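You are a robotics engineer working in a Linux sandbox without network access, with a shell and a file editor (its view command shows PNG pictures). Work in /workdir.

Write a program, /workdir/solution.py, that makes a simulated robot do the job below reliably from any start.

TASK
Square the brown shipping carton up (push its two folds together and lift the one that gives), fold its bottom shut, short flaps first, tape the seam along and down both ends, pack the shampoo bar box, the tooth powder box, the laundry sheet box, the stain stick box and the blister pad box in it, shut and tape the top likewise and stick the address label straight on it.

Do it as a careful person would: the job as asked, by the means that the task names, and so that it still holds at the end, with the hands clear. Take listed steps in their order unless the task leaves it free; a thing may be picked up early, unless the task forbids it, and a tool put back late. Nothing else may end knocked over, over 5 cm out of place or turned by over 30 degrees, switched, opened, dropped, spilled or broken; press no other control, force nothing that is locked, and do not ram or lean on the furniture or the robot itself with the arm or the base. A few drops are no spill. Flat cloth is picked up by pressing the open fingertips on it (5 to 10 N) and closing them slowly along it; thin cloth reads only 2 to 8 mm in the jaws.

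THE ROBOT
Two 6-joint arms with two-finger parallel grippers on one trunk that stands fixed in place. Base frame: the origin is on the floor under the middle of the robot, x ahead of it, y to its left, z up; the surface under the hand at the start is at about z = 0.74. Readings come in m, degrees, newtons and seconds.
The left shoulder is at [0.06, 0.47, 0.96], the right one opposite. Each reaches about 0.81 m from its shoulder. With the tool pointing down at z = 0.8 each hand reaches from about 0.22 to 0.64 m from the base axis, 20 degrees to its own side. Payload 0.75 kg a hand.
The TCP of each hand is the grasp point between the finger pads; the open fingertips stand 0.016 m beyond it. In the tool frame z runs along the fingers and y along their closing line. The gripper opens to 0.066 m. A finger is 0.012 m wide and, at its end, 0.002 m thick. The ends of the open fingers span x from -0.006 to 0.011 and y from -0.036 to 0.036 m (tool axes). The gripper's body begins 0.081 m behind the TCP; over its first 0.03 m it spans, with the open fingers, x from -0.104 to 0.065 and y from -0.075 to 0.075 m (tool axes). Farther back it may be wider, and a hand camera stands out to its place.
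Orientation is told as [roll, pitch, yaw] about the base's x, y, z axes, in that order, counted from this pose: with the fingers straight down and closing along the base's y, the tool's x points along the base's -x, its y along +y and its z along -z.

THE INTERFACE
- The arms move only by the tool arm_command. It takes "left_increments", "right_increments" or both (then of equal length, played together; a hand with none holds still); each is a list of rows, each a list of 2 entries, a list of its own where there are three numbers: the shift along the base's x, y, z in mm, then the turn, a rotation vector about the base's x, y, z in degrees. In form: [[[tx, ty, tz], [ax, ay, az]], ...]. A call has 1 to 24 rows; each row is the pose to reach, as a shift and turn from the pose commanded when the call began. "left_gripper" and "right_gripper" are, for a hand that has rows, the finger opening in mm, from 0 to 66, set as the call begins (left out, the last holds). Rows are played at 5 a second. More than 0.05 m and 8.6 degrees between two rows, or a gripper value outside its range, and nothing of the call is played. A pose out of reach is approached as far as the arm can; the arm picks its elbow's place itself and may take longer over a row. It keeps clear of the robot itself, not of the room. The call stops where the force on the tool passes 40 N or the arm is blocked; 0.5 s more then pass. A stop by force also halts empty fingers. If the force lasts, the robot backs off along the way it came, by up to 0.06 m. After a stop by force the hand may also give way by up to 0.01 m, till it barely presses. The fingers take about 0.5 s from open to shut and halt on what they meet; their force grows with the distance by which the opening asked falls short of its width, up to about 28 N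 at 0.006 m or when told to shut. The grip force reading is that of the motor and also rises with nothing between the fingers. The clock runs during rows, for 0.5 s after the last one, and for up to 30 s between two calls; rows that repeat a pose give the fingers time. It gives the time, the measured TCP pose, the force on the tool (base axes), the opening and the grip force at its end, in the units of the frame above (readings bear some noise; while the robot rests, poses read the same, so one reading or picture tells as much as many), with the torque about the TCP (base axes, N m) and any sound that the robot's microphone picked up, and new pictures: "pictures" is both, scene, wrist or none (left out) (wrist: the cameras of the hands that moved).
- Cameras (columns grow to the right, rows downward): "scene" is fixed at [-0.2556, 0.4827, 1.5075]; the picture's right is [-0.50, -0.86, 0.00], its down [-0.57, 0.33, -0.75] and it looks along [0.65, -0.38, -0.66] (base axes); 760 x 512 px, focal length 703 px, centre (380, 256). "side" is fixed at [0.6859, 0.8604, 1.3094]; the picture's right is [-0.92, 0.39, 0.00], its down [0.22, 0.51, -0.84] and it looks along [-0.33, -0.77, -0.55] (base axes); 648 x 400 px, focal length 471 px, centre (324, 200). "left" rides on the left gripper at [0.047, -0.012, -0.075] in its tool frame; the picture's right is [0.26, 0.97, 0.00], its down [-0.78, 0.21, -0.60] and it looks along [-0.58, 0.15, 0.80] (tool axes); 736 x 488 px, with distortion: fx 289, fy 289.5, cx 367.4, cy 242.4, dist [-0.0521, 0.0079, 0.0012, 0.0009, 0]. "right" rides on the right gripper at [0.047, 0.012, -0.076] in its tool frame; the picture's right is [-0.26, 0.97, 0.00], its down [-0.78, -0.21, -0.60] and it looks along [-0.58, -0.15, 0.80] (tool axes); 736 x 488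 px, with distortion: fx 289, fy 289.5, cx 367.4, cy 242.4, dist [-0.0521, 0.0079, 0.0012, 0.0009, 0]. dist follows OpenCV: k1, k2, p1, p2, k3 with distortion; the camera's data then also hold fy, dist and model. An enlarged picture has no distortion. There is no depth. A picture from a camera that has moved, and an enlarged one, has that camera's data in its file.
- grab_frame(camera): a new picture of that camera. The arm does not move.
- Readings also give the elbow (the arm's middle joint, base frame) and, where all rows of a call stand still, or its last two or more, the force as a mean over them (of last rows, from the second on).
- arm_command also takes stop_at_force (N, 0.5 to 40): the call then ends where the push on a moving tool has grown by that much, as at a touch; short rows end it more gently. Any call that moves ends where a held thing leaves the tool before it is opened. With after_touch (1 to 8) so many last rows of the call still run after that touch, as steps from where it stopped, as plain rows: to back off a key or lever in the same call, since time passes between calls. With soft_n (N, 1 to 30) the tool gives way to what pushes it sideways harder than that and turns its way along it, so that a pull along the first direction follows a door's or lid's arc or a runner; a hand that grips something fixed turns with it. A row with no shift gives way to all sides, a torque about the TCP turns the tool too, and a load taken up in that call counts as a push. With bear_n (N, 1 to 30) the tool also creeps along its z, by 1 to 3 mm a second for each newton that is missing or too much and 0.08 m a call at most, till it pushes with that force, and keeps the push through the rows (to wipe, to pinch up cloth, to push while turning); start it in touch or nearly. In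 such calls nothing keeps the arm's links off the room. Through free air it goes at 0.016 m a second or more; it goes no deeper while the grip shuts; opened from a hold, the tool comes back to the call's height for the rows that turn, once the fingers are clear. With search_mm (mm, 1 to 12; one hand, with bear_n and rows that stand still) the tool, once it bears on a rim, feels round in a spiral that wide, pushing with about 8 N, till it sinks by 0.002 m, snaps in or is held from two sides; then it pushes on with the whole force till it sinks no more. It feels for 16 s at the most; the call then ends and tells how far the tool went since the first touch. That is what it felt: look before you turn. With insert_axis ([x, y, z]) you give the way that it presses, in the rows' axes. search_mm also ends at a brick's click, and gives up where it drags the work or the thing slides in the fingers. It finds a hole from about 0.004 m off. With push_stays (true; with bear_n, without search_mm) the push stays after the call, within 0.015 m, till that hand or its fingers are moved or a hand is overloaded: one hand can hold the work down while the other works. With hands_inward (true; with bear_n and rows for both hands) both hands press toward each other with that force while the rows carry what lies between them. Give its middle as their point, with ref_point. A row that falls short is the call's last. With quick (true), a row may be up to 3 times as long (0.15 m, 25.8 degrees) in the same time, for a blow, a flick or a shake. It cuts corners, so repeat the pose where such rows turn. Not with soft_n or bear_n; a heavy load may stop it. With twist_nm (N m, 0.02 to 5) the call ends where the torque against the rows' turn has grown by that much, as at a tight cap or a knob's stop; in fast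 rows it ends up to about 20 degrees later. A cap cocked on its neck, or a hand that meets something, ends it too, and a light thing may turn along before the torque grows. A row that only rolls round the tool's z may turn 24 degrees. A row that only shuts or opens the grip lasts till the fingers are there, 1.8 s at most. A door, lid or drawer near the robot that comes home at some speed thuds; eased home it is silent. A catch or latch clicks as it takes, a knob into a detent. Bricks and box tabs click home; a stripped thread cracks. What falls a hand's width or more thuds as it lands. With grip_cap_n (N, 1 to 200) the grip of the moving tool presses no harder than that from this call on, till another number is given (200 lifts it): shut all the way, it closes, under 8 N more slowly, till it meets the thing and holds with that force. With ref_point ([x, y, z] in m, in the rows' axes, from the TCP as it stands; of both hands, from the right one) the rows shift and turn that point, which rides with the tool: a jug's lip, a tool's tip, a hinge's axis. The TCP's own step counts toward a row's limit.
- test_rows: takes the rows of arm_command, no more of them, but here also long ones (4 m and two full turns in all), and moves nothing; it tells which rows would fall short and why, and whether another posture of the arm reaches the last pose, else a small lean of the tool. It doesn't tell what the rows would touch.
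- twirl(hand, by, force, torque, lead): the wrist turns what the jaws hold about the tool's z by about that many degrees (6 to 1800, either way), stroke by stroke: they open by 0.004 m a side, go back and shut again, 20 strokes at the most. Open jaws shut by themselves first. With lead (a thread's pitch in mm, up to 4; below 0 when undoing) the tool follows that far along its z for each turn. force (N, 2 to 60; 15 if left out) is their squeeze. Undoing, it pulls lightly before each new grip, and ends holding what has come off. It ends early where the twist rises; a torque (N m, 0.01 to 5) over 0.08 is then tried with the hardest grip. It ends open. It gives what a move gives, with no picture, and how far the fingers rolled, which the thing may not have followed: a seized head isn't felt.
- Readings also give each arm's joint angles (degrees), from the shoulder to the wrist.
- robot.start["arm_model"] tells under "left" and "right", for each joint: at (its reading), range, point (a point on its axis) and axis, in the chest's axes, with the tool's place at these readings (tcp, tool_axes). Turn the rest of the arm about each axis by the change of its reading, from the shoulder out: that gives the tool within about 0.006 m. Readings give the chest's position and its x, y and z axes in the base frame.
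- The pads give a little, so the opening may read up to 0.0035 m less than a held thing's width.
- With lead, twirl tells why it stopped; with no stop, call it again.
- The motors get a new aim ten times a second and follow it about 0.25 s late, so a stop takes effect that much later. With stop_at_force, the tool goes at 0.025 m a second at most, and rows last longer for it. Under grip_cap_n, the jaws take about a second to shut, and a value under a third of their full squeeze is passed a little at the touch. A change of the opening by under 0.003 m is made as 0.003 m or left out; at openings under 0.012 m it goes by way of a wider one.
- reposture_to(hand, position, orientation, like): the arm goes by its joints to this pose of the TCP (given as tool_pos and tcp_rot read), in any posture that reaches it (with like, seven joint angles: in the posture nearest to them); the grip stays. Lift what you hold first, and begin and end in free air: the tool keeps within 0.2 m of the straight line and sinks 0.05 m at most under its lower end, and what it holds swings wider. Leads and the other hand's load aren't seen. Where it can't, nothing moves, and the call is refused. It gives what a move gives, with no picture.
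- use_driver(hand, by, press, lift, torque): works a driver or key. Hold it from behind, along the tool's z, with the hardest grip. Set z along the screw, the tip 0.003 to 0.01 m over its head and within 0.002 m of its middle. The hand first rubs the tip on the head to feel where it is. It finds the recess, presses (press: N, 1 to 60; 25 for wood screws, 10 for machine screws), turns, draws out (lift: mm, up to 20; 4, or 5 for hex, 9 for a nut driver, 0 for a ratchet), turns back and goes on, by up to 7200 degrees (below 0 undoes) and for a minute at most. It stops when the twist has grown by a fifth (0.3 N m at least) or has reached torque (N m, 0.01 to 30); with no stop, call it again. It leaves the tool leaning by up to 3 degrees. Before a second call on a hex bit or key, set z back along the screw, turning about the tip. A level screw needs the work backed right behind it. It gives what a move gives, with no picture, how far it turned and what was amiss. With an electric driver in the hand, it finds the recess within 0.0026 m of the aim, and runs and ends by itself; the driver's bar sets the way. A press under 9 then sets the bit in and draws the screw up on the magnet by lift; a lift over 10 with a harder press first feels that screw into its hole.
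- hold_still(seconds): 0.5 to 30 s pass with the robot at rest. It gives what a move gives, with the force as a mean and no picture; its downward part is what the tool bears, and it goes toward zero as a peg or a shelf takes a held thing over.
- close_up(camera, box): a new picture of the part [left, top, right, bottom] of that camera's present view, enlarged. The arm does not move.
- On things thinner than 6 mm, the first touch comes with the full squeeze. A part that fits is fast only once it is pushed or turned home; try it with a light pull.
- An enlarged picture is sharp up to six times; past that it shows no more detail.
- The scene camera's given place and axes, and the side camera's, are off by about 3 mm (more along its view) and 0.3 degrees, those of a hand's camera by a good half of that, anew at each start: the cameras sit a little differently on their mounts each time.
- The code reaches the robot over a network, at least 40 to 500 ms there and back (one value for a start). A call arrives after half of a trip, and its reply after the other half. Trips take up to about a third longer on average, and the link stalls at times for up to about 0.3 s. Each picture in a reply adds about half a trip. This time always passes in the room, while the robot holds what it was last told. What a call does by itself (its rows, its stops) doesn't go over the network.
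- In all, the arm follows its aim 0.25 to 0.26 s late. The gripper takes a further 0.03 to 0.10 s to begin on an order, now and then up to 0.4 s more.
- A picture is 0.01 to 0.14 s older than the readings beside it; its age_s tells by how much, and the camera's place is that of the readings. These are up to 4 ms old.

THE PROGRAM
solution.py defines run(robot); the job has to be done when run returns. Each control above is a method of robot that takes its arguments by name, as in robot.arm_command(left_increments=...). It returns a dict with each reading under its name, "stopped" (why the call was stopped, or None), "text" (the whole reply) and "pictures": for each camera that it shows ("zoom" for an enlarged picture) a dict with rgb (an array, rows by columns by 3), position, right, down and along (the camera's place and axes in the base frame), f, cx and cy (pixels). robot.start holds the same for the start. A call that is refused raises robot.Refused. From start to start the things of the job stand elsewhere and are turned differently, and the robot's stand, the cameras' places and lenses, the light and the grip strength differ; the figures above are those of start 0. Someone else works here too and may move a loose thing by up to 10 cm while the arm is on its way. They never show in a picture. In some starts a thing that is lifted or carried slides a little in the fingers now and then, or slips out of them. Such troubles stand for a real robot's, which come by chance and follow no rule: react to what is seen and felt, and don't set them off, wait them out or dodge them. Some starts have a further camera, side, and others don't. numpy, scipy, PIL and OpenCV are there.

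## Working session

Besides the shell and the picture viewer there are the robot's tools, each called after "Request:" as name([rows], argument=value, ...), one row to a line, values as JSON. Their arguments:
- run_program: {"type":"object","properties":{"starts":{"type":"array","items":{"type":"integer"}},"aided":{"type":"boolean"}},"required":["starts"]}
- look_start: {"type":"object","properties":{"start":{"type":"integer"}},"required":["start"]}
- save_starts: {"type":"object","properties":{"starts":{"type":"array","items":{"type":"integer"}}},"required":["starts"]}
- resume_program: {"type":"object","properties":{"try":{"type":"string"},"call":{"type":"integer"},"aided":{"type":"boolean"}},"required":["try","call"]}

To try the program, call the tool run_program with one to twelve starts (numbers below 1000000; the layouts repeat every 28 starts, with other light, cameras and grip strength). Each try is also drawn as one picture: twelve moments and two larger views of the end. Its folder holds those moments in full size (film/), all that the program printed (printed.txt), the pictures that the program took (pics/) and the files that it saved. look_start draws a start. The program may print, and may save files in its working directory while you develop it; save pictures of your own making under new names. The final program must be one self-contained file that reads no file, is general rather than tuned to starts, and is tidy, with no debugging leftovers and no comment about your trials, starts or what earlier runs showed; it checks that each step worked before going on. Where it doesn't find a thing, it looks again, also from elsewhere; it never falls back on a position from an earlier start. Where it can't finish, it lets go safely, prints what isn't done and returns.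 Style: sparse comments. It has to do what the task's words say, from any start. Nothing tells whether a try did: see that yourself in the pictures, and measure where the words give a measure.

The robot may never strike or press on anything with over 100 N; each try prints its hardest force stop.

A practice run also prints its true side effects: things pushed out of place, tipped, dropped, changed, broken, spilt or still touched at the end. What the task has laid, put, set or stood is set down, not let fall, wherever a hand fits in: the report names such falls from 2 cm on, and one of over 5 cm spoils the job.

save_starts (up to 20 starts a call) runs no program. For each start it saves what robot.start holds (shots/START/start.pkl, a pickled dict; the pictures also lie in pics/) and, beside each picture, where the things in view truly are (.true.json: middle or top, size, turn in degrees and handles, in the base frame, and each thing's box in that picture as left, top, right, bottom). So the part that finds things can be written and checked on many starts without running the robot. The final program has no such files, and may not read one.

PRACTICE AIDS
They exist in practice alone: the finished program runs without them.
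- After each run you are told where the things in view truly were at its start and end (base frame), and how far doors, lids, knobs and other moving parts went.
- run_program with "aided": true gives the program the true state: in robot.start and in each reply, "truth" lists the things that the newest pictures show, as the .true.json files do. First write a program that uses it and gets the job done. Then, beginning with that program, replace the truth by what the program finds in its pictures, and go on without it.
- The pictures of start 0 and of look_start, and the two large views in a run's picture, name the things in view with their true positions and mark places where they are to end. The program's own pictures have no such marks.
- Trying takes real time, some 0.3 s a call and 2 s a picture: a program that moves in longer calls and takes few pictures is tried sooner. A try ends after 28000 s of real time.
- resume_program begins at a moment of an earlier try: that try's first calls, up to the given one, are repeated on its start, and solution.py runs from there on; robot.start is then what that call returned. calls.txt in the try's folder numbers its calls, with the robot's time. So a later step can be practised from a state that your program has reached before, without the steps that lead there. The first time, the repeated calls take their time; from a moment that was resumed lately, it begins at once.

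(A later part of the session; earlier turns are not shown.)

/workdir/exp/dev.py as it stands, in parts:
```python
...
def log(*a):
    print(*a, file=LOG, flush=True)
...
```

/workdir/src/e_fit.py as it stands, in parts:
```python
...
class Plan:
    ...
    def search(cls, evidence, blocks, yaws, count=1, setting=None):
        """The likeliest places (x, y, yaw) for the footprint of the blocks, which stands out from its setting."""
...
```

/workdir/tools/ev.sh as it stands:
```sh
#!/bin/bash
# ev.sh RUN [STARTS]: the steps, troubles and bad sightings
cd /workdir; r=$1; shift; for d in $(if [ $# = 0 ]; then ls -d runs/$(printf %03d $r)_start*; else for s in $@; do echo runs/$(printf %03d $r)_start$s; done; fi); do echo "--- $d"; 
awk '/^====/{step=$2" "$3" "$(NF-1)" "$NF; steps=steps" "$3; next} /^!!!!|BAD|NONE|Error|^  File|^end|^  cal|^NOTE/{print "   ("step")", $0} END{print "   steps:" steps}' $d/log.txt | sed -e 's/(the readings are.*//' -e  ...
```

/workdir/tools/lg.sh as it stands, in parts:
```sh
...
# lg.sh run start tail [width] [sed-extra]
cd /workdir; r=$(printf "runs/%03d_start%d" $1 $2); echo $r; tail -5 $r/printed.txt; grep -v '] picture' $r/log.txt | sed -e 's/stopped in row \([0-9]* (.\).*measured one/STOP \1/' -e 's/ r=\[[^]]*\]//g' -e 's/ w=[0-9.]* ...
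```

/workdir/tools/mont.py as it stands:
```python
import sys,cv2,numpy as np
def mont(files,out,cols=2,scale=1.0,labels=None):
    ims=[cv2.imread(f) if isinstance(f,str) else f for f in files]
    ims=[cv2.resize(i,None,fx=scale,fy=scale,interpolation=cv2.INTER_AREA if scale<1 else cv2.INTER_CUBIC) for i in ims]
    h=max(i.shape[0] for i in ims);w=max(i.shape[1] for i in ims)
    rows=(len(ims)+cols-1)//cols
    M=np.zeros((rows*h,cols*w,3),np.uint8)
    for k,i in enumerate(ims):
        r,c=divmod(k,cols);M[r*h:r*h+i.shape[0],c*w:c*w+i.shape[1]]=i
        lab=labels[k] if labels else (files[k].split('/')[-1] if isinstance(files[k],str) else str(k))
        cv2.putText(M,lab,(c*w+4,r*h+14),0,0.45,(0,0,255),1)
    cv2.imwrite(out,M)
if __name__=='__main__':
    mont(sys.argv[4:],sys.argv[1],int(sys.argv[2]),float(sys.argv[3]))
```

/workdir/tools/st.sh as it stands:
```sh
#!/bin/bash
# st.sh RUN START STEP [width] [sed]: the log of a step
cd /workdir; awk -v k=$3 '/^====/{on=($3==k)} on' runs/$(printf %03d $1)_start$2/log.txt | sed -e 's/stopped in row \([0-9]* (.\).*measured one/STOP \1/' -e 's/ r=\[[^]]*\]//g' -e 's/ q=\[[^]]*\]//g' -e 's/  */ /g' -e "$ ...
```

```bash
cd /workdir; W=190 tools/ev.sh 65 2>&1 | grep -v "steps:" | awk '/NOTE tape/{printf "%s", " T"$(NF-2)"/"$NF; next} {printf "\n%s", $0}' | grep -v " cal " 
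```

```text
--- runs/065_start31
   ([25] 2 t=32 rt=119)   see blister pad [675 172 753]/57  NONE 0.4s
   ([25] 2 t=32 rt=119) NOTE pull blister pad left [677 171 753] 110 T0/10 T3/7 T4/6 T3/7
   ([686] 24 t=1176 rt=4557) end 737 1255.8 4865.301470756531
--- runs/065_start36
   ([25] 2 t=30 rt=114) NOTE pull stain stick left [632 134 756] 50
   ([25] 2 t=30 rt=114) NOTE pull stain stick left [636 133 756] 65 T1/9 T0/10 T0/10 T1/9
   ([637] 24 t=1038 rt=4077) end 688 1120.0 4360.158402204514
--- runs/065_start39
   ([636] 24 t=1039 rt=4048) end 688 1119.3 4325.775286912918
--- runs/065_start40
   ([25] 2 t=26 rt=96) NOTE pull laundry sheet left [713 345 755] 50
   ([25] 2 t=26 rt=96) NOTE pull stain stick left [656 174 756] 80
   ([25] 2 t=26 rt=96) NOTE pull stain stick left [636 186 756] 50 T0/10 T3/7 T0/10 T3/7
   ([698] 24 t=1024 rt=3953) end 751 1101.6 4222.425211191177
--- runs/065_start42
   ([24] 2 t=25 rt=110) NOTE pull laundry sheet left [601 72 755] 95 T3/7 T1/9 T3/7
   ([627] 23 t=910 rt=3589) !!!! [638] tape the top's second half: the arms were stopped: stopped in row 5 (right hand): the held thing left the tool T2/8
   ([710] 24 t=1018 rt=4040) end 762 1092.5 4289.429923772812
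--- runs/065_start43
   ([25] 2 t=30 rt=107) NOTE pull stain stick left [637 158 756] 50 T0/10 T3/7
   ([325] 13 t=513 rt=1734) !!!! [338] pack the shampoo bar box: the arms were stopped: stopped in row 3 (left hand): the held thing left the tool
   ([407] 15 t=639 rt=2366) !!!! [418] pack the blister pad box: the blister pad box has been moved T3/7 T2/9
   ([707] 24 t=1099 rt=4232) end 760 1182.5 4507.497594594955
--- runs/065_start44
   ([25] 2 t=30 rt=114) !!!! [31] make room: the arms were stopped: out of reach
   ([36] 2 t=53 rt=174) !!!! [49] make room: the arms were stopped: out of reach
   ([54] 2 t=84 rt=254) !!!! [67] make room: the arms were stopped: out of reach
   ([72] 2 t=114 rt=331) !!!! [85] make room: the arms were stopped: out of reach
   ([90] 2 t=145 rt=406) !!!! [103] make room: the arms were stopped: out of reach
   ([90] 2 t=145 rt=406) end 106 174.4 481.2486629486084
--- runs/065_start45
   ([59] 3 t=88 rt=276)   see find_carton [322 -127 747]/-90  NONE 0.7s
   ([127] 4 t=182 rt=570) !!!! [128] stand it on end: the arms were stopped: out of reach
   ([138] 4 t=196 rt=603) !!!! [139] stand it on end: the arms were stopped: out of reach
   ([149] 4 t=208 rt=638) !!!! [150] stand it on end: the arms were stopped: out of reach
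   ([160] 4 t=220 rt=668) !!!! [161] stand it on end: the arms were stopped: out of reach
   ([171] 4 t=232 rt=700) !!!! [172] stand it on end: the arms were stopped: out of reach
   ([171] 4 t=232 rt=700) end 175 241.6 719.0082004070282
--- runs/065_start46
   ([630] 24 t=926 rt=3895) end 681 994.4 4145.112202167511
--- runs/065_start48
   ([25] 2 t=26 rt=111) NOTE pull stain stick left [678 216 756] 65 T3/7 T3/7
   ([333] 13 t=485 rt=1680) !!!! [341] pack the shampoo bar box: the shampoo bar box has been moved T3/7 T2/9
   ([673] 24 t=986 rt=3947) end 726 1062.5 4217.120709657669
--- runs/065_start50
   ([242] 10 t=357 rt=1251) !!!! [256] tape the bottom's second half: the arms were stopped: stopped in row 6 (right hand): the held thing left the tool T3/7 T3/7 T2/8
   ([706] 24 t=1008 rt=4163) end 758 1080.0 4429.780509233475
--- runs/065_start51
   ([16] 1 t=15 rt=62)   see find_label [429 -469 815]/8  NONE 0.4s T3/7 T3/7
   ([404] 16 t=577 rt=2042) !!!! [414] pack the stain stick box: the stain stick box has been moved T2/9 T3/6
   ([680] 24 t=967 rt=3906)   see find_label [429 -469 815]/8  NONE 0.4s
   ([680] 24 t=967 rt=3906) end 731 1032.0 4138.3713121414185
```

```bash
cd /workdir; for s in 31 36 39 40 42 43 46 48 50 51; do echo -n "$s: "; grep -E "packed|share stick" runs/065_start$s/log.txt | sed -e 's/, / /g' | awk '/packed/{split($0,a,"[][]"); split(a[2],k," "); c=($2=="shampoo")?7:($2=="tooth")?8:($2=="blister")?10:($2=="stain")?6:9; printf "%s=%s ", $2, k[c]; next} {print $NF}'; done; python tools/mont.py view/m.png 5 0.42 $(for s in 31 36 39 40 42 43 46 48 50 51; do ls runs/065_start$s/pics/*_zoom.png | sort -t/ -k4 -n | tail -2 | head -1; done)
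```

```text
31: is_packed:3= shampoo=387 is_packed:3= tooth=166 is_packed:3= blister=214 is_packed:3= stain=168 is_packed:3= laundry=103 0.85
36: is_packed:3= shampoo=396 is_packed:3= tooth=172 is_packed:3= blister=407 is_packed:3= stain=165 is_packed:3= laundry=95 0.81
39: is_packed:3= shampoo=393 is_packed:3= tooth=180 is_packed:3= blister=398 is_packed:3= stain=149 is_packed:3= laundry=117 0.85
40: is_packed:3= shampoo=391 is_packed:3= tooth=135 is_packed:3= blister=368 is_packed:3= stain=190 is_packed:3= laundry=87 0.76
42: is_packed:3= shampoo=376 is_packed:3= tooth=78 is_packed:3= blister=409 is_packed:3= stain=174 is_packed:3= laundry=91 0.70
43: is_packed:3= shampoo=419 is_packed:3= tooth=162 is_packed:3= blister=373 is_packed:3= stain=176 is_packed:3= laundry=103 0.57
46: is_packed:3= shampoo=386 is_packed:3= tooth=159 is_packed:3= blister=369 is_packed:3= stain=212 is_packed:3= laundry=94 0.83
48: is_packed:3= shampoo=396 is_packed:3= tooth=154 is_packed:3= blister=393 is_packed:3= stain=163 is_packed:3= laundry=113 0.61
50: is_packed:3= shampoo=394 is_packed:3= tooth=132 is_packed:3= blister=404 is_packed:3= stain=230 is_packed:3= laundry=84 0.80
51: is_packed:3= shampoo=401 is_packed:3= tooth=183 is_packed:3= blister=408 is_packed:3= stain=196 is_packed:3= laundry=98 0.89
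```

View /workdir/view/m.png

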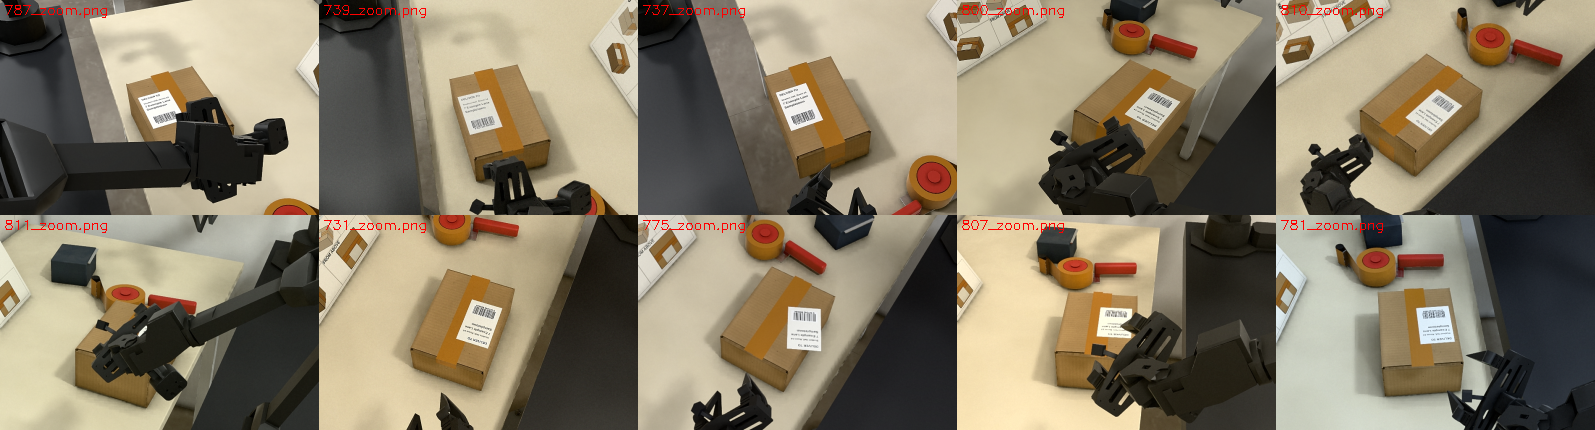

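```bash
cd /workdir; tools/st.sh 65 31 21 210 's/# f=[^ ]* c=[0-9]* C=[^ ]* [^ ]* [^ ]*//' | sed -n '/see held/,/NOTE/p' | sed -e 's/| r \[[^]]*\] d=\[[^]]*\]//' -e 's/w=[0-9.]*//' | head -50;  tools/st.sh 65 31 8 210 's/# f=[^ ]* c=[0-9]* C=[^ ]* [^ ]* [^ ]*//' | sed -n '/see held/,/NOTE/p' | sed -e 's/| r \[[^]]*\] d=\[[^]]*\]//' -e 's/w=[0-9.]*//' | head -50
```

```text
 see held [-27, 15, 83]/21/-1 true [-26, 19, 79]/19/1 roller err [4, -6, -9] 0.2s
[551] draw_tape:14  F=[0 0 0]   held=[-25 19 79]/19/1 roller=[-1 -6 33]
[552] draw_tape:15  F=[-6 -2 -5]   held=[-25 19 78]/19/1 roller=[-2 -3 36]
[553] draw_tape:17  F=[1 0 5]   held=[-24 14 79]/19/1 roller=[1 -4 9] || heard: rip
[554] draw_tape:20  F=[1 0 4]   held=[-23 15 79]/19/1 roller=[0 -4 10]
[555] draw_tape:22  F=[8 4 -2]   held=[-24 15 79]/19/2 roller=[15 -7 11]
[556] draw_tape:22  F=[2 1 4]   held=[-23 17 79]/18/2 roller=[17 -7 10]
[557] draw_tape:22  F=[-8 -3 1]   held=[-24 16 80]/18/2 roller=[10 5 9]
[558] draw_tape:22  F=[9 2 0]   held=[-24 17 79]/19/2 roller=[15 -11 10]
[559] draw_tape:22  F=[-8 -1 -1]   held=[-24 17 79]/19/2 roller=[35 -5 10] || heard: rip
[560] draw_tape:22  F=[8 3 -2]   held=[-24 17 79]/19/3 roller=[55 -5 11] || heard: rip
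[561] draw_tape:22  F=[7 3 -2]   held=[-24 17 79]/19/3 roller=[75 -5 11] || heard: rip
[562] draw_tape:22  F=[9 3 -3]   held=[-23 16 79]/19/3 roller=[95 -5 11]
[563] draw_tape:22  F=[-2 1 4]   held=[-23 17 79]/18/3 roller=[95 -6 11] || heard: rip
[564] draw_tape:22  F=[7 0 -2]   held=[-24 16 79]/18/2 roller=[120 -7 9] || heard: rip
[565] draw_tape:23  F=[3 0 -8]   held=[-26 18 79]/19/1 roller=[123 -1 35]
[566] draw_tape:24  F=[6 0 -8]   held=[-26 17 79]/19/1 roller=[136 -2 5]
[567] draw_tape:26  F=[2 0 -7]   held=[-27 18 79]/20/1 roller=[124 -10 6]
[568] draw_tape:28  F=[4 -1 -8]   held=[-27 18 78]/20/1 roller=[122 -9 8]
[569] draw_tape:28  F=[4 -1 -9]   held=[-26 19 79]/19/1 roller=[121 -12 15]
[570] draw_tape:28  F=[3 0 -10]   held=[-27 18 79]/20/1 roller=[121 -11 20]
[571] draw_tape:28  F=[0 -1 -10]   held=[-27 18 78]/20/1 roller=[121 -9 26]
[572] draw_tape:28  F=[-1 -1 1]   held=[-27 18 78]/20/1 roller=[117 -9 9]
[573] draw_tape:28  F=[-7 -1 3]   held=[-26 21 78]/19/2 roller=[114 -9 11]
[574] draw_tape:31  F=[-5 0 4]   held=[-25 26 77]/19/7 roller=[114 -7 11]
[575] draw_tape:31  F=[-6 -2 8]   held=[-24 26 77]/18/7 roller=[111 -8 9]
[576] draw_tape:31  F=[0 0 -7]   held=[-24 25 78]/18/6 roller=[111 -6 10]
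[577] draw_tape:31  F=[7 -1 -3]   held=[-25 25 78]/19/6 roller=[111 -11 9]
[578] draw_tape:31  F=[-7 -1 13]   held=[-25 27 77]/19/8 roller=[109 -5 10]
[579] draw_tape:31  F=[-7 -1 13]   held=[-25 30 77]/19/9 roller=[107 -3 12]
[580] draw_tape:31  F=[0 0 0]   held=[-25 27 78]/19/8 roller=[104 1 11]
[581] draw_tape:31  F=[7 0 3]   held=[-25 27 78]/19/8 roller=[107 -5 11]
[582] draw_tape:32  F=[-5 1 -1]   held=[-24 9 83]/18/-5 roller=[157 -15 -69]
[583] draw_tape:33  F=[2 0 -8]   held=[-25 9 83]/18/-5 roller=[197 -7 47]
NOTE tape silent 4 rips 6
 see held [-13, 13, 89]/11/-3 true [-16, 14, 88]/11/-0 roller err [-2, -8, 2] 0.3s
[591] put_gun:5  F=[2 0 -2]   held=[-18 14 88]/12/0 roller=[390 248 -70]
[592] put_gun:6  F=[-10 -2 -6]   held=[-17 14 88]/11/0 roller=[392 248 -68]
[593] put_gun:8  F=[0 1 -1]   held=[-16 14 89]/11/0 roller=[395 244 -88]
[594] put_gun:9  F=[0 -1 2]   held=[-69 15 43]/66/1 roller=[396 217 -80]
[595] put_gun:11  F=[3 0 2]   held=[-73 15 33]/74/0 roller=[397 213 -79]
[596] put_gun:12  F=[0 1 3]   held=[-72 13 34]/76/2 roller=[394 213 -78]
[597] put_gun:14  F=[0 -1 -4]  
[598] see_carton:2 | l [330 295 1001] d=[1.2 -1.0 -1.2] F=[7 0 -2]   F=[1 1 -4] w=65.7 
 see find_carton [388, 18, 792]/-88 err [0.5, 0.9, 0.5]/-0.3 corner 90(90) flaps [91, 90, 92, 90]([90, 90, 90, 90]) 0.2s
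 see held [-25, 16, 91]/13/-2 true [-25, 19, 80]/19/1 roller err [-22, 2, -15] 0.5s
[209] draw_tape:14  F=[0 0 -1]   held=[-24 19 81]/19/1 roller=[4 -4 23]
[210] draw_tape:17  F=[3 0 6]   held=[-23 18 79]/18/4 roller=[-6 -4 10] || heard: rip
[211] draw_tape:20  F=[2 0 6]   held=[-23 18 79]/18/4 roller=[-6 -4 10]
[212] draw_tape:22  F=[7 3 2]   held=[-24 19 80]/19/5 roller=[11 -3 10] || heard: rip
[213] draw_tape:22  F=[8 4 3]   held=[-23 19 79]/18/5 roller=[31 -5 10] || heard: rip
[214] draw_tape:22  F=[7 3 2]   held=[-23 19 79]/18/4 roller=[52 -5 9] || heard: rip
[215] draw_tape:22  F=[8 3 3]   held=[-23 19 79]/18/5 roller=[70 -5 11] || heard: rip
[216] draw_tape:22  F=[7 2 1]   held=[-23 19 79]/18/5 roller=[90 -5 11] || heard: rip
[217] draw_tape:22  F=[7 1 2]   held=[-23 19 80]/18/4 roller=[110 -5 9] || heard: rip
[218] draw_tape:23  F=[4 0 -7]   held=[-24 18 81]/19/1 roller=[125 -4 23]
[219] draw_tape:24  F=[9 -2 -7]   held=[-24 17 81]/18/1 roller=[136 -4 -10]
[220] draw_tape:26  F=[8 -6 -8]   held=[-26 18 81]/19/0 roller=[133 -1 -11] || heard: rip
[221] draw_tape:31  F=[2 -5 0]   held=[-26 16 81]/19/-1 roller=[133 -4 -34] || heard: rip
[222] draw_tape:31  F=[0 -6 -1]   held=[-26 16 81]/19/-1 roller=[132 -2 -53] || heard: rip
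[223] draw_tape:32  F=[-5 3 -3]   held=[-25 15 81]/19/-1 roller=[156 0 -57]
[224] draw_tape:33  F=[1 0 -7]   held=[-25 13 81]/18/-2 roller=[194 -2 42] || heard: snap
NOTE tape silent 0 rips 10
 see held [-17, 12, 87]/13/-3 true [-22, 13, 85]/16/-0 roller err [-13, -9, -3] 0.4s
[232] put_gun:5  F=[0 0 0]   held=[-23 13 86]/16/-1 roller=[371 255 -156]
[233] put_gun:6  F=[-8 -2 -7]   held=[-23 13 85]/16/-0 roller=[372 256 -157]
[234] put_gun:8  F=[0 0 0]   held=[-22 13 86]/16/-0 roller=[372 257 -172]
[235] put_gun:9  F=[1 -1 2]   held=[-70 15 40]/68/1 roller=[371 230 -164]
[236] put_gun:11  F=[1 1 2]   held=[-72 15 31]/75/1 roller=[371 226 -163]
[237] put_gun:12  F=[1 0 0]   held=[-71 17 31]/76/1 roller=[372 225 -162]
[238] put_gun:14  F=[0 0 -6]  
[239] see_carton:2 | l [309 269 1086] d=[-0.1 -1.1 -0.8] F=[6 -2 0]   F=[-1 1 -3] w=65.7 
 see find_carton [369, -8, 876]/-87 err [0.9, 1.0, 0.7]/-0.3 corner 90(90) flaps [91, 90, 91, 90]([90, 90, 90, 90]) 0.2s
```

View /workdir/runs/065_start31/film.png

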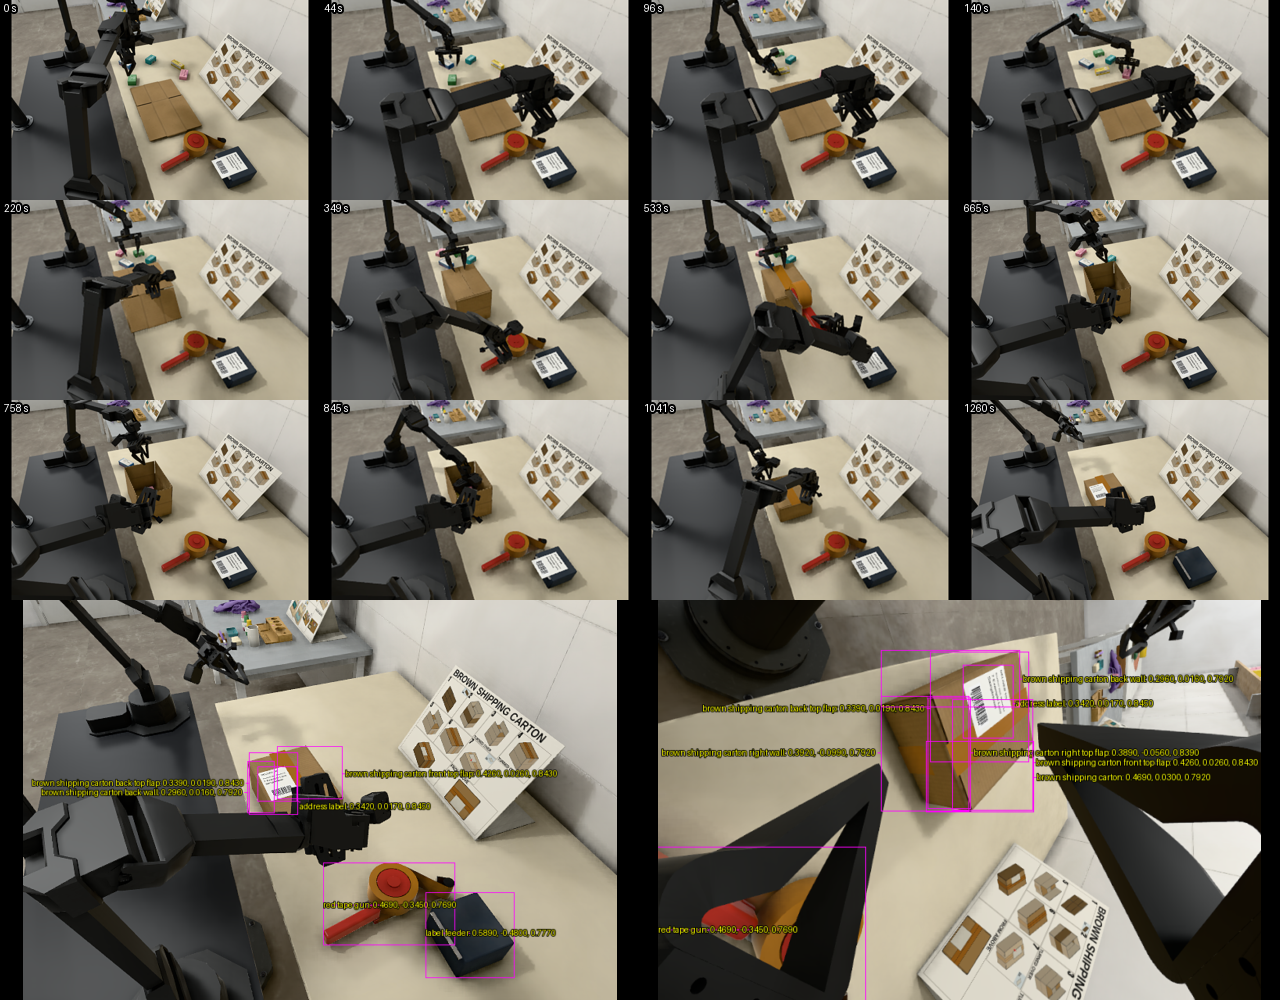

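```bash
cd /workdir; cat > tools/tape.py <<'E'
import re,glob,sys
for d in sorted(glob.glob('/workdir/runs/%03d_start*'%int(sys.argv[1]))):
    step=None; out=''; on=False
    for l in open(d+'/log.txt'):
        if l.startswith('===='): step=l.split()[2]
        if 'see held' in l and not on:
            m=re.search(r'roller err (.*\])',l); h=re.search(r'true (\S+ \S+ \S+)',l); pend=(m.group(1) if m else '?').replace(',','')
        m=re.search(r'draw_tape:(\d+).*held=\[.*?\]/(\S+) roller=\[(.*?)\](.*)',l)
        if m:
            k=int(m.group(1))
            if not on: on=True; out='%s s%s err%s'%(d.split('start')[1],step,pend); top=''
            if k<int(sys.argv[2]): top+='r' if 'rip' in m.group(4) else '.'
            else: out+=' %s%s'%('/'.join(m.group(3).split()[::2]),'R' if 'rip' in m.group(4) else 'S' if 'snap' in m.group(4) else '')
        if l.startswith('NOTE tape'): print(out[:150],'|',top); on=False
E
python tools/tape.py 65 24
```

```text
Traceback (most recent call last):
  File "/workdir/tools/tape.py", line 11, in <module>
    if not on: on=True; out='%s s%s err%s'%(d.split('start')[1],step,pend); top=''
                                                                     ^^^^
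NameError: name 'pend' is not defined
```

```bash
cd /workdir; ls; wc -l src/*.py exp/*.py; ls tools; ls -d tries/* runs/* 2>/dev/null | tail -5
```

```text
__pycache__
build.sh
exp
old
pics
runs
shots
solution.py
src
start0
tools
view
   129 src/a_base.py
   183 src/b_arm.py
    87 src/c_cam.py
   117 src/d_robot.py
   142 src/e_fit.py
   147 src/f_things.py
    64 src/f_things2.py
    68 src/g_calib.py
   131 src/h_watch.py
   175 src/i_boxes.py
   143 src/j_square.py
    82 src/k_fold.py
   157 src/l_tape.py
    68 src/m_turn.py
   109 src/n_pack.py
    82 src/o_job.py
   199 exp/dev.py
    17 exp/e1.py
    75 exp/e10.py
    50 exp/e11.py
    27 exp/e12.py
    47 exp/e13.py
    27 exp/e14.py
    21 exp/e15.py
    46 exp/e16.py
    25 exp/e17.py
    22 exp/e18.py
    32 exp/e19.py
    22 exp/e2.py
    42 exp/e20.py
    13 exp/e21.py
    18 exp/e22.py
    15 exp/e23.py
    20 exp/e24.py
    12 exp/e25.py
    26 exp/e26.py
    19 exp/e27.py
    12 exp/e28.py
     9 exp/e29.py
    48 exp/e3.py
     8 exp/e30.py
    11 exp/e31.py
    17 exp/e32.py
    20 exp/e33.py
    23 exp/e34.py
    40 exp/e4.py
    60 exp/e5.py
    58 exp/e6.py
    57 exp/e7.py
    59 exp/e8.py
    10 exp/e8a.py
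    36 exp/e9.py
    31 exp/geo.py
    11 exp/gun.py
     7 exp/once.py
     1 exp/state.py
     1 exp/until.py
  3178 total
an1.py
an2.py
an3.py
an4.py
an5.py
an6.py
an7.py
cases.py
ckpt.py
colstat.py
colstat2.py
d_cal.py
d_close.py
d_fork.py
d_fork2.py
d_fork3.py
d_gun.py
d_gun2.py
d_gun3.py
d_pick.py
d_slot.py
d_stand.py
d_tape.py
d_tape2.py
d_twist.py
ends.py
ev.sh
felt.py
fq.py
last.sh
layouts.py
layouts2.py
layouts3.py
lg.sh
lib.py
maps.py
mkworld.py
mock.py
mockall.sh
mont.py
pics.py
plane.py
raw.py
rect.py
servo2.py
st.sh
stiff.py
sub.py
t_cal.py
t_find.py
t_gunlift.py
t_ik.py
tape.py
tri.py
world.json
zm.sh
runs/065_start45
runs/065_start46
runs/065_start48
runs/065_start50
runs/065_start51
```

```bash
cd /workdir; cat src/l_tape.py; cat tools/tape.py; cat tools/ev.sh tools/st.sh
```

```text
ROLLER = vec(0.1415, -0.0505, 0)
PINCH = vec(-0.072, -0.019, -0.002)
NOSE = vec(0.153, -0.05, -0.029)
TIPS = vec(0, 0, 0.014)


def gun_at(roller, azimuth, pitch):
    """The gun upright, its roller at that place, drawn toward the azimuth with its handle raised by the pitch."""
    way = toward(azimuth)
    side = np.cross(Z, way)
    R = rot(side, 90 - pitch) @ np.column_stack([-Z, -way, side])
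    return Pose(roller - R @ ROLLER, R)


def gun_grasp(dip, pinch=PINCH):
    R = aim(toward(0, dip), Y)
    return Pose(pinch - R @ TIPS, R)


# Lifted, the gun turns about the fingertips till it hangs nearly in line with the fingers.
HANGING = gun_grasp(6).inv()


def find_held_gun(views, tool, guess):
    """The gun's pose in the hand."""
    def held(x):
        return guess.turned(Y, x[0], TIPS) @ Pose(x[1:4] / 1000).turned(Z, x[4], PINCH).turned(X, x[5], PINCH)

    def fitted(swing):
        start = vec(swing, 0, 0, 0, 0, 0)
        fit = Fit(views, lambda x: [b.at(tool @ held(start + x)) for b in GUN], vec(12, 8, 3, 4, 5, 3), GUN_COLOURS, 25, 0.01)
        fit.held = held(start + fit.x)
        return fit

    fit = best_of(map(fitted, (0, -15, 15, -30, 30)), 0.45, 20)
    return fit and fit.held


class Taping(Folding):
    def gun_lift(self, gun):
        """The hand's way from the handle up. The gun tips on its nose and turns in the jaws till it lies as it is held."""
        pinch, hang = self.grip.inv() @ TIPS, np.degrees(np.arctan2(-self.grip.R[0, 0], self.grip.R[2, 0]))

        def tipped(s, dip, drag):
            lying = gun.moved(-drag * min(2 * s, 1) * gun.R[:, 0])
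            return lying.turned(gun.R[:, 1], 66 * s, lying @ NOSE) @ gun_grasp(dip + s * (hang - dip), pinch)

        paths = [[tipped(s, dip, drag) for s in np.linspace(0, 1, 9)] for drag in (0, 0.04, 0.08, 0.12) for dip in (68, 76, 84, 92, 60, 52)]
        # On a stretched arm the joints' friction reads as a great force.
        path = max(paths, key=lambda path: min(self.right.ease(path), 8) + min(self.right.ease(path[-1:]), 17) / 3)
        return path + [self.right.drawn_in(path[-1].moved(0.08 * Z - 0.03 * gun.R[:, 0]), 22)]

    def take_gun(self):
        arm, self.grip = self.right, HANGING
        self.see_gun()
        gun, (grasp, *lift, high) = self.gun, self.gun_lift(self.gun)
        arm.point = vec(0, 0, 0)
        self.swing(right=grasp.moved(0.08 * Z), grip={"right": 60})
        self.move(right=grasp.moved(0.045 * Z), rest=1)
        self.settle(arm)
        if share_of([self.picture("right")], GUN[0].at(gun), RED, PINK, ORANGE) < 0.4:
            raise Trouble("the tape gun has been moved")
        self.move(right=grasp, speed=0.05)
        self.move(grip={"right": 0}, rest=3)
        if not 0.012 < arm.width < 0.03:
            raise Trouble("the jaws missed the gun's handle")
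        if not self.gun_place or gun.gap(self.gun_place)[0] > 0.04 and not self.gun_fell:
            self.gun_place = gun
        arm.load, arm.point, arm.cargo = [(-1.8 * Z, vec(0, 0, 0))], self.grip @ ROLLER, "gun"
        self.move(right=lift, speed=0.08)
        arm.load = [(-3.4 * Z, self.grip @ vec(0.02, 0, 0))]
        self.move(right=high, speed=0.1)

    def see_grip(self):
        """Look how the gun sits in the jaws."""
        arm = self.right
        self.move(right=arm.goal, rest=1)
        self.grip = find_held_gun(self.look(arm.pose @ self.grip.p, 0.2, ["right"]), arm.pose, self.grip) or self.grip

    def carry_gun(self, pose):
        """Turn the gun about its middle on the way, so that it sweeps little room."""
        middle = Pose(self.grip.p)
        start, end = self.right.goal @ middle, pose @ middle
        self.move(right=[start.blend(end, s).moved(0.04 * np.sin(np.pi * s) * Z) @ middle.inv() for s in np.linspace(0, 1, 13)[1:]])

    def put_gun(self):
        arm = self.right
        self.carry_gun(self.gun_lift(self.gun_place)[-1])
        self.see_grip()
        grasp, *lift, _ = self.gun_lift(self.gun_place)
        self.move(right=lift[-1].moved(0.015 * Z), speed=0.1)
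        self.settle(arm, within=0.002)
        arm.load = [(-1.8 * Z, vec(0, 0, 0))]
        self.move(right=lift[-1].moved(-0.001 * Z), speed=0.03)
        self.move(right=[pose.moved(-0.001 * Z) for pose in lift[::-1]], speed=0.08)
        arm.load = []
        self.move(right=grasp.moved(0.001 * Z), speed=0.04)
        self.move(grip={"right": 60}, rest=2)
        self.gun, self.gun_fell, arm.cargo = self.gun_place, False, None
        self.move(right=grasp.moved(0.08 * Z))

    def unwind(self, spots):
        """Take the roller to one spot after the other till tape is heard to come off the roll."""
        before = self.rips
        for pose in spots:
            self.move(right=pose, speed=0.04)
            if self.rips > before:
                return True
        return False

    def draw_tape(self, taped):
        """Lay a strip from the middle of the seam to its right end and down the wall. Tape lies there already as far as `taped`."""
        arm, carton = self.right, self.carton
        way, side, top = carton.pose.R[:, 0], carton.pose.R[:, 1], carton.pose @ (TOP * Z)
        pressed = lambda nod: self.grip @ Pose((0, 0, 0)).turned(Z, nod, PINCH)

        def at(along, across, up, pitch=30, nod=5.0):
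            return gun_at(top + along * way + across * side + up * Z, carton.yaw, pitch) @ pressed(nod).inv()

        feeder = [FEEDER.at(self.label)]
        steep = next((pitch for pitch in range(14, 24, 2) if arm.room(at(0.14, 0, -0.065, pitch, -2), 0.02, feeder)[0] > 0.008), 24)
        wall = lambda out, across, up: at(LONG / 2 + out, across, up, steep, -2)
        self.carry_gun(at(0.08, 0, 0.1))
        self.see_grip()
        self.move(right=[at(0.02, 0, 0.08), at(-0.01, 0, 0.04)])
        self.settle(arm, within=0.002)
        arm.point, before, silent = pressed(5) @ ROLLER, self.rips, 0
        self.move(right=at(-0.01, 0, 0.012), speed=0.04, push={"right": -5 * Z})
        for u in np.arange(-0.01, 0.115, 0.02):
            if u < taped or u < 0 and self.rips > before:
                self.move(right=at(u, 0, 0.012), speed=0.04)
            else:
                silent += not self.unwind([at(u, 0, 0.012), at(u + 0.003, 0, 0.008), at(u - 0.005, 0.012, 0.008), at(u, -0.012, 0.006)])
        self.move(right=at(0.112, 0, 0.04), push={"right": 0}, speed=0.06)
        self.move(right=[at(0.16, 0, 0.035), wall(0.04, 0, -0.012), wall(0.018, 0, -0.012)], speed=0.07)
        arm.point, before = pressed(-2) @ ROLLER, self.rips
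        self.move(push={"right": -6.5 * way})
        if self.rips == before:
            silent += not self.unwind([wall(0.016, 0, h) for h in (-0.012, -0.006, 0, 0.006)] + [wall(0.012, 0, -0.012), wall(0.012, 0, -0.024)])
        first = (arm.goal @ arm.point - top)[2]
        for h in (first - 0.02, first - 0.04):
            silent += not self.unwind([wall(0.016, 0, h), wall(0.014, 0, h - 0.007), wall(0.012, 0.008, h + 0.01), wall(0.012, -0.008, h)])
        self.move(right=arm.goal.moved(0.02 * way), push={"right": 0}, speed=0.04)
        self.move(right=at(0.19, 0, 0.05, 30, -2), speed=0.08)
        return silent

    def tape_half(self, taped):
        if self.carton.upper.min() < 75:
            self.shut_long()
        if not self.left.push.any():
            self.hold_seam()
        self.take_gun()
        self.draw_tape(taped)
        self.leave_seam()
        self.put_gun()
        if self.see_carton(flaps=(8, 2, 8, 2)).upper.min() < 75:
            raise Trouble("the tape doesn't hold the flaps down")
import re,glob,sys
for d in sorted(glob.glob('/workdir/runs/%03d_start*'%int(sys.argv[1]))):
    step=None; out=''; on=False
    for l in open(d+'/log.txt'):
        if l.startswith('===='): step=l.split()[2]
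        if 'see held' in l and not on:
            m=re.search(r'roller err (.*\])',l); h=re.search(r'true (\S+ \S+ \S+)',l); pend=(m.group(1) if m else '?').replace(',','')
        m=re.search(r'draw_tape:(\d+).*held=\[.*?\]/(\S+) roller=\[(.*?)\](.*)',l)
        if m:
            k=int(m.group(1))
            if not on: on=True; out='%s s%s err%s'%(d.split('start')[1],step,pend); top=''
            if k<int(sys.argv[2]): top+='r' if 'rip' in m.group(4) else '.'
            else: out+=' %s%s'%('/'.join(m.group(3).split()[::2]),'R' if 'rip' in m.group(4) else 'S' if 'snap' in m.group(4) else '')
        if l.startswith('NOTE tape'): print(out[:150],'|',top); on=False
#!/bin/bash
# ev.sh RUN [STARTS]: the steps, troubles and bad sightings
cd /workdir; r=$1; shift; for d in $(if [ $# = 0 ]; then ls -d runs/$(printf %03d $r)_start*; else for s in $@; do echo runs/$(printf %03d $r)_start$s; done; fi); do echo "--- $d"; 
awk '/^====/{step=$2" "$3" "$(NF-1)" "$NF; steps=steps" "$3; next} /^!!!!|BAD|NONE|Error|^  File|^end|^  cal|^NOTE/{print "   ("step")", $0} END{print "   steps:" steps}' $d/log.txt | sed -e 's/(the readings are.*//' -e 's/; the commanded.*//' -e 's/, / /g' | cut -c1-${W:-170}; done
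#!/bin/bash
# st.sh RUN START STEP [width] [sed]: the log of a step
cd /workdir; awk -v k=$3 '/^====/{on=($3==k)} on' runs/$(printf %03d $1)_start$2/log.txt | sed -e 's/stopped in row \([0-9]* (.\).*measured one/STOP \1/' -e 's/ r=\[[^]]*\]//g' -e 's/ q=\[[^]]*\]//g' -e 's/  */ /g' -e "${5:-s/# f=[^ ]* c=[0-9]* C=[^/]*[^ ]*//}" | cut -c1-${4:-200}
```

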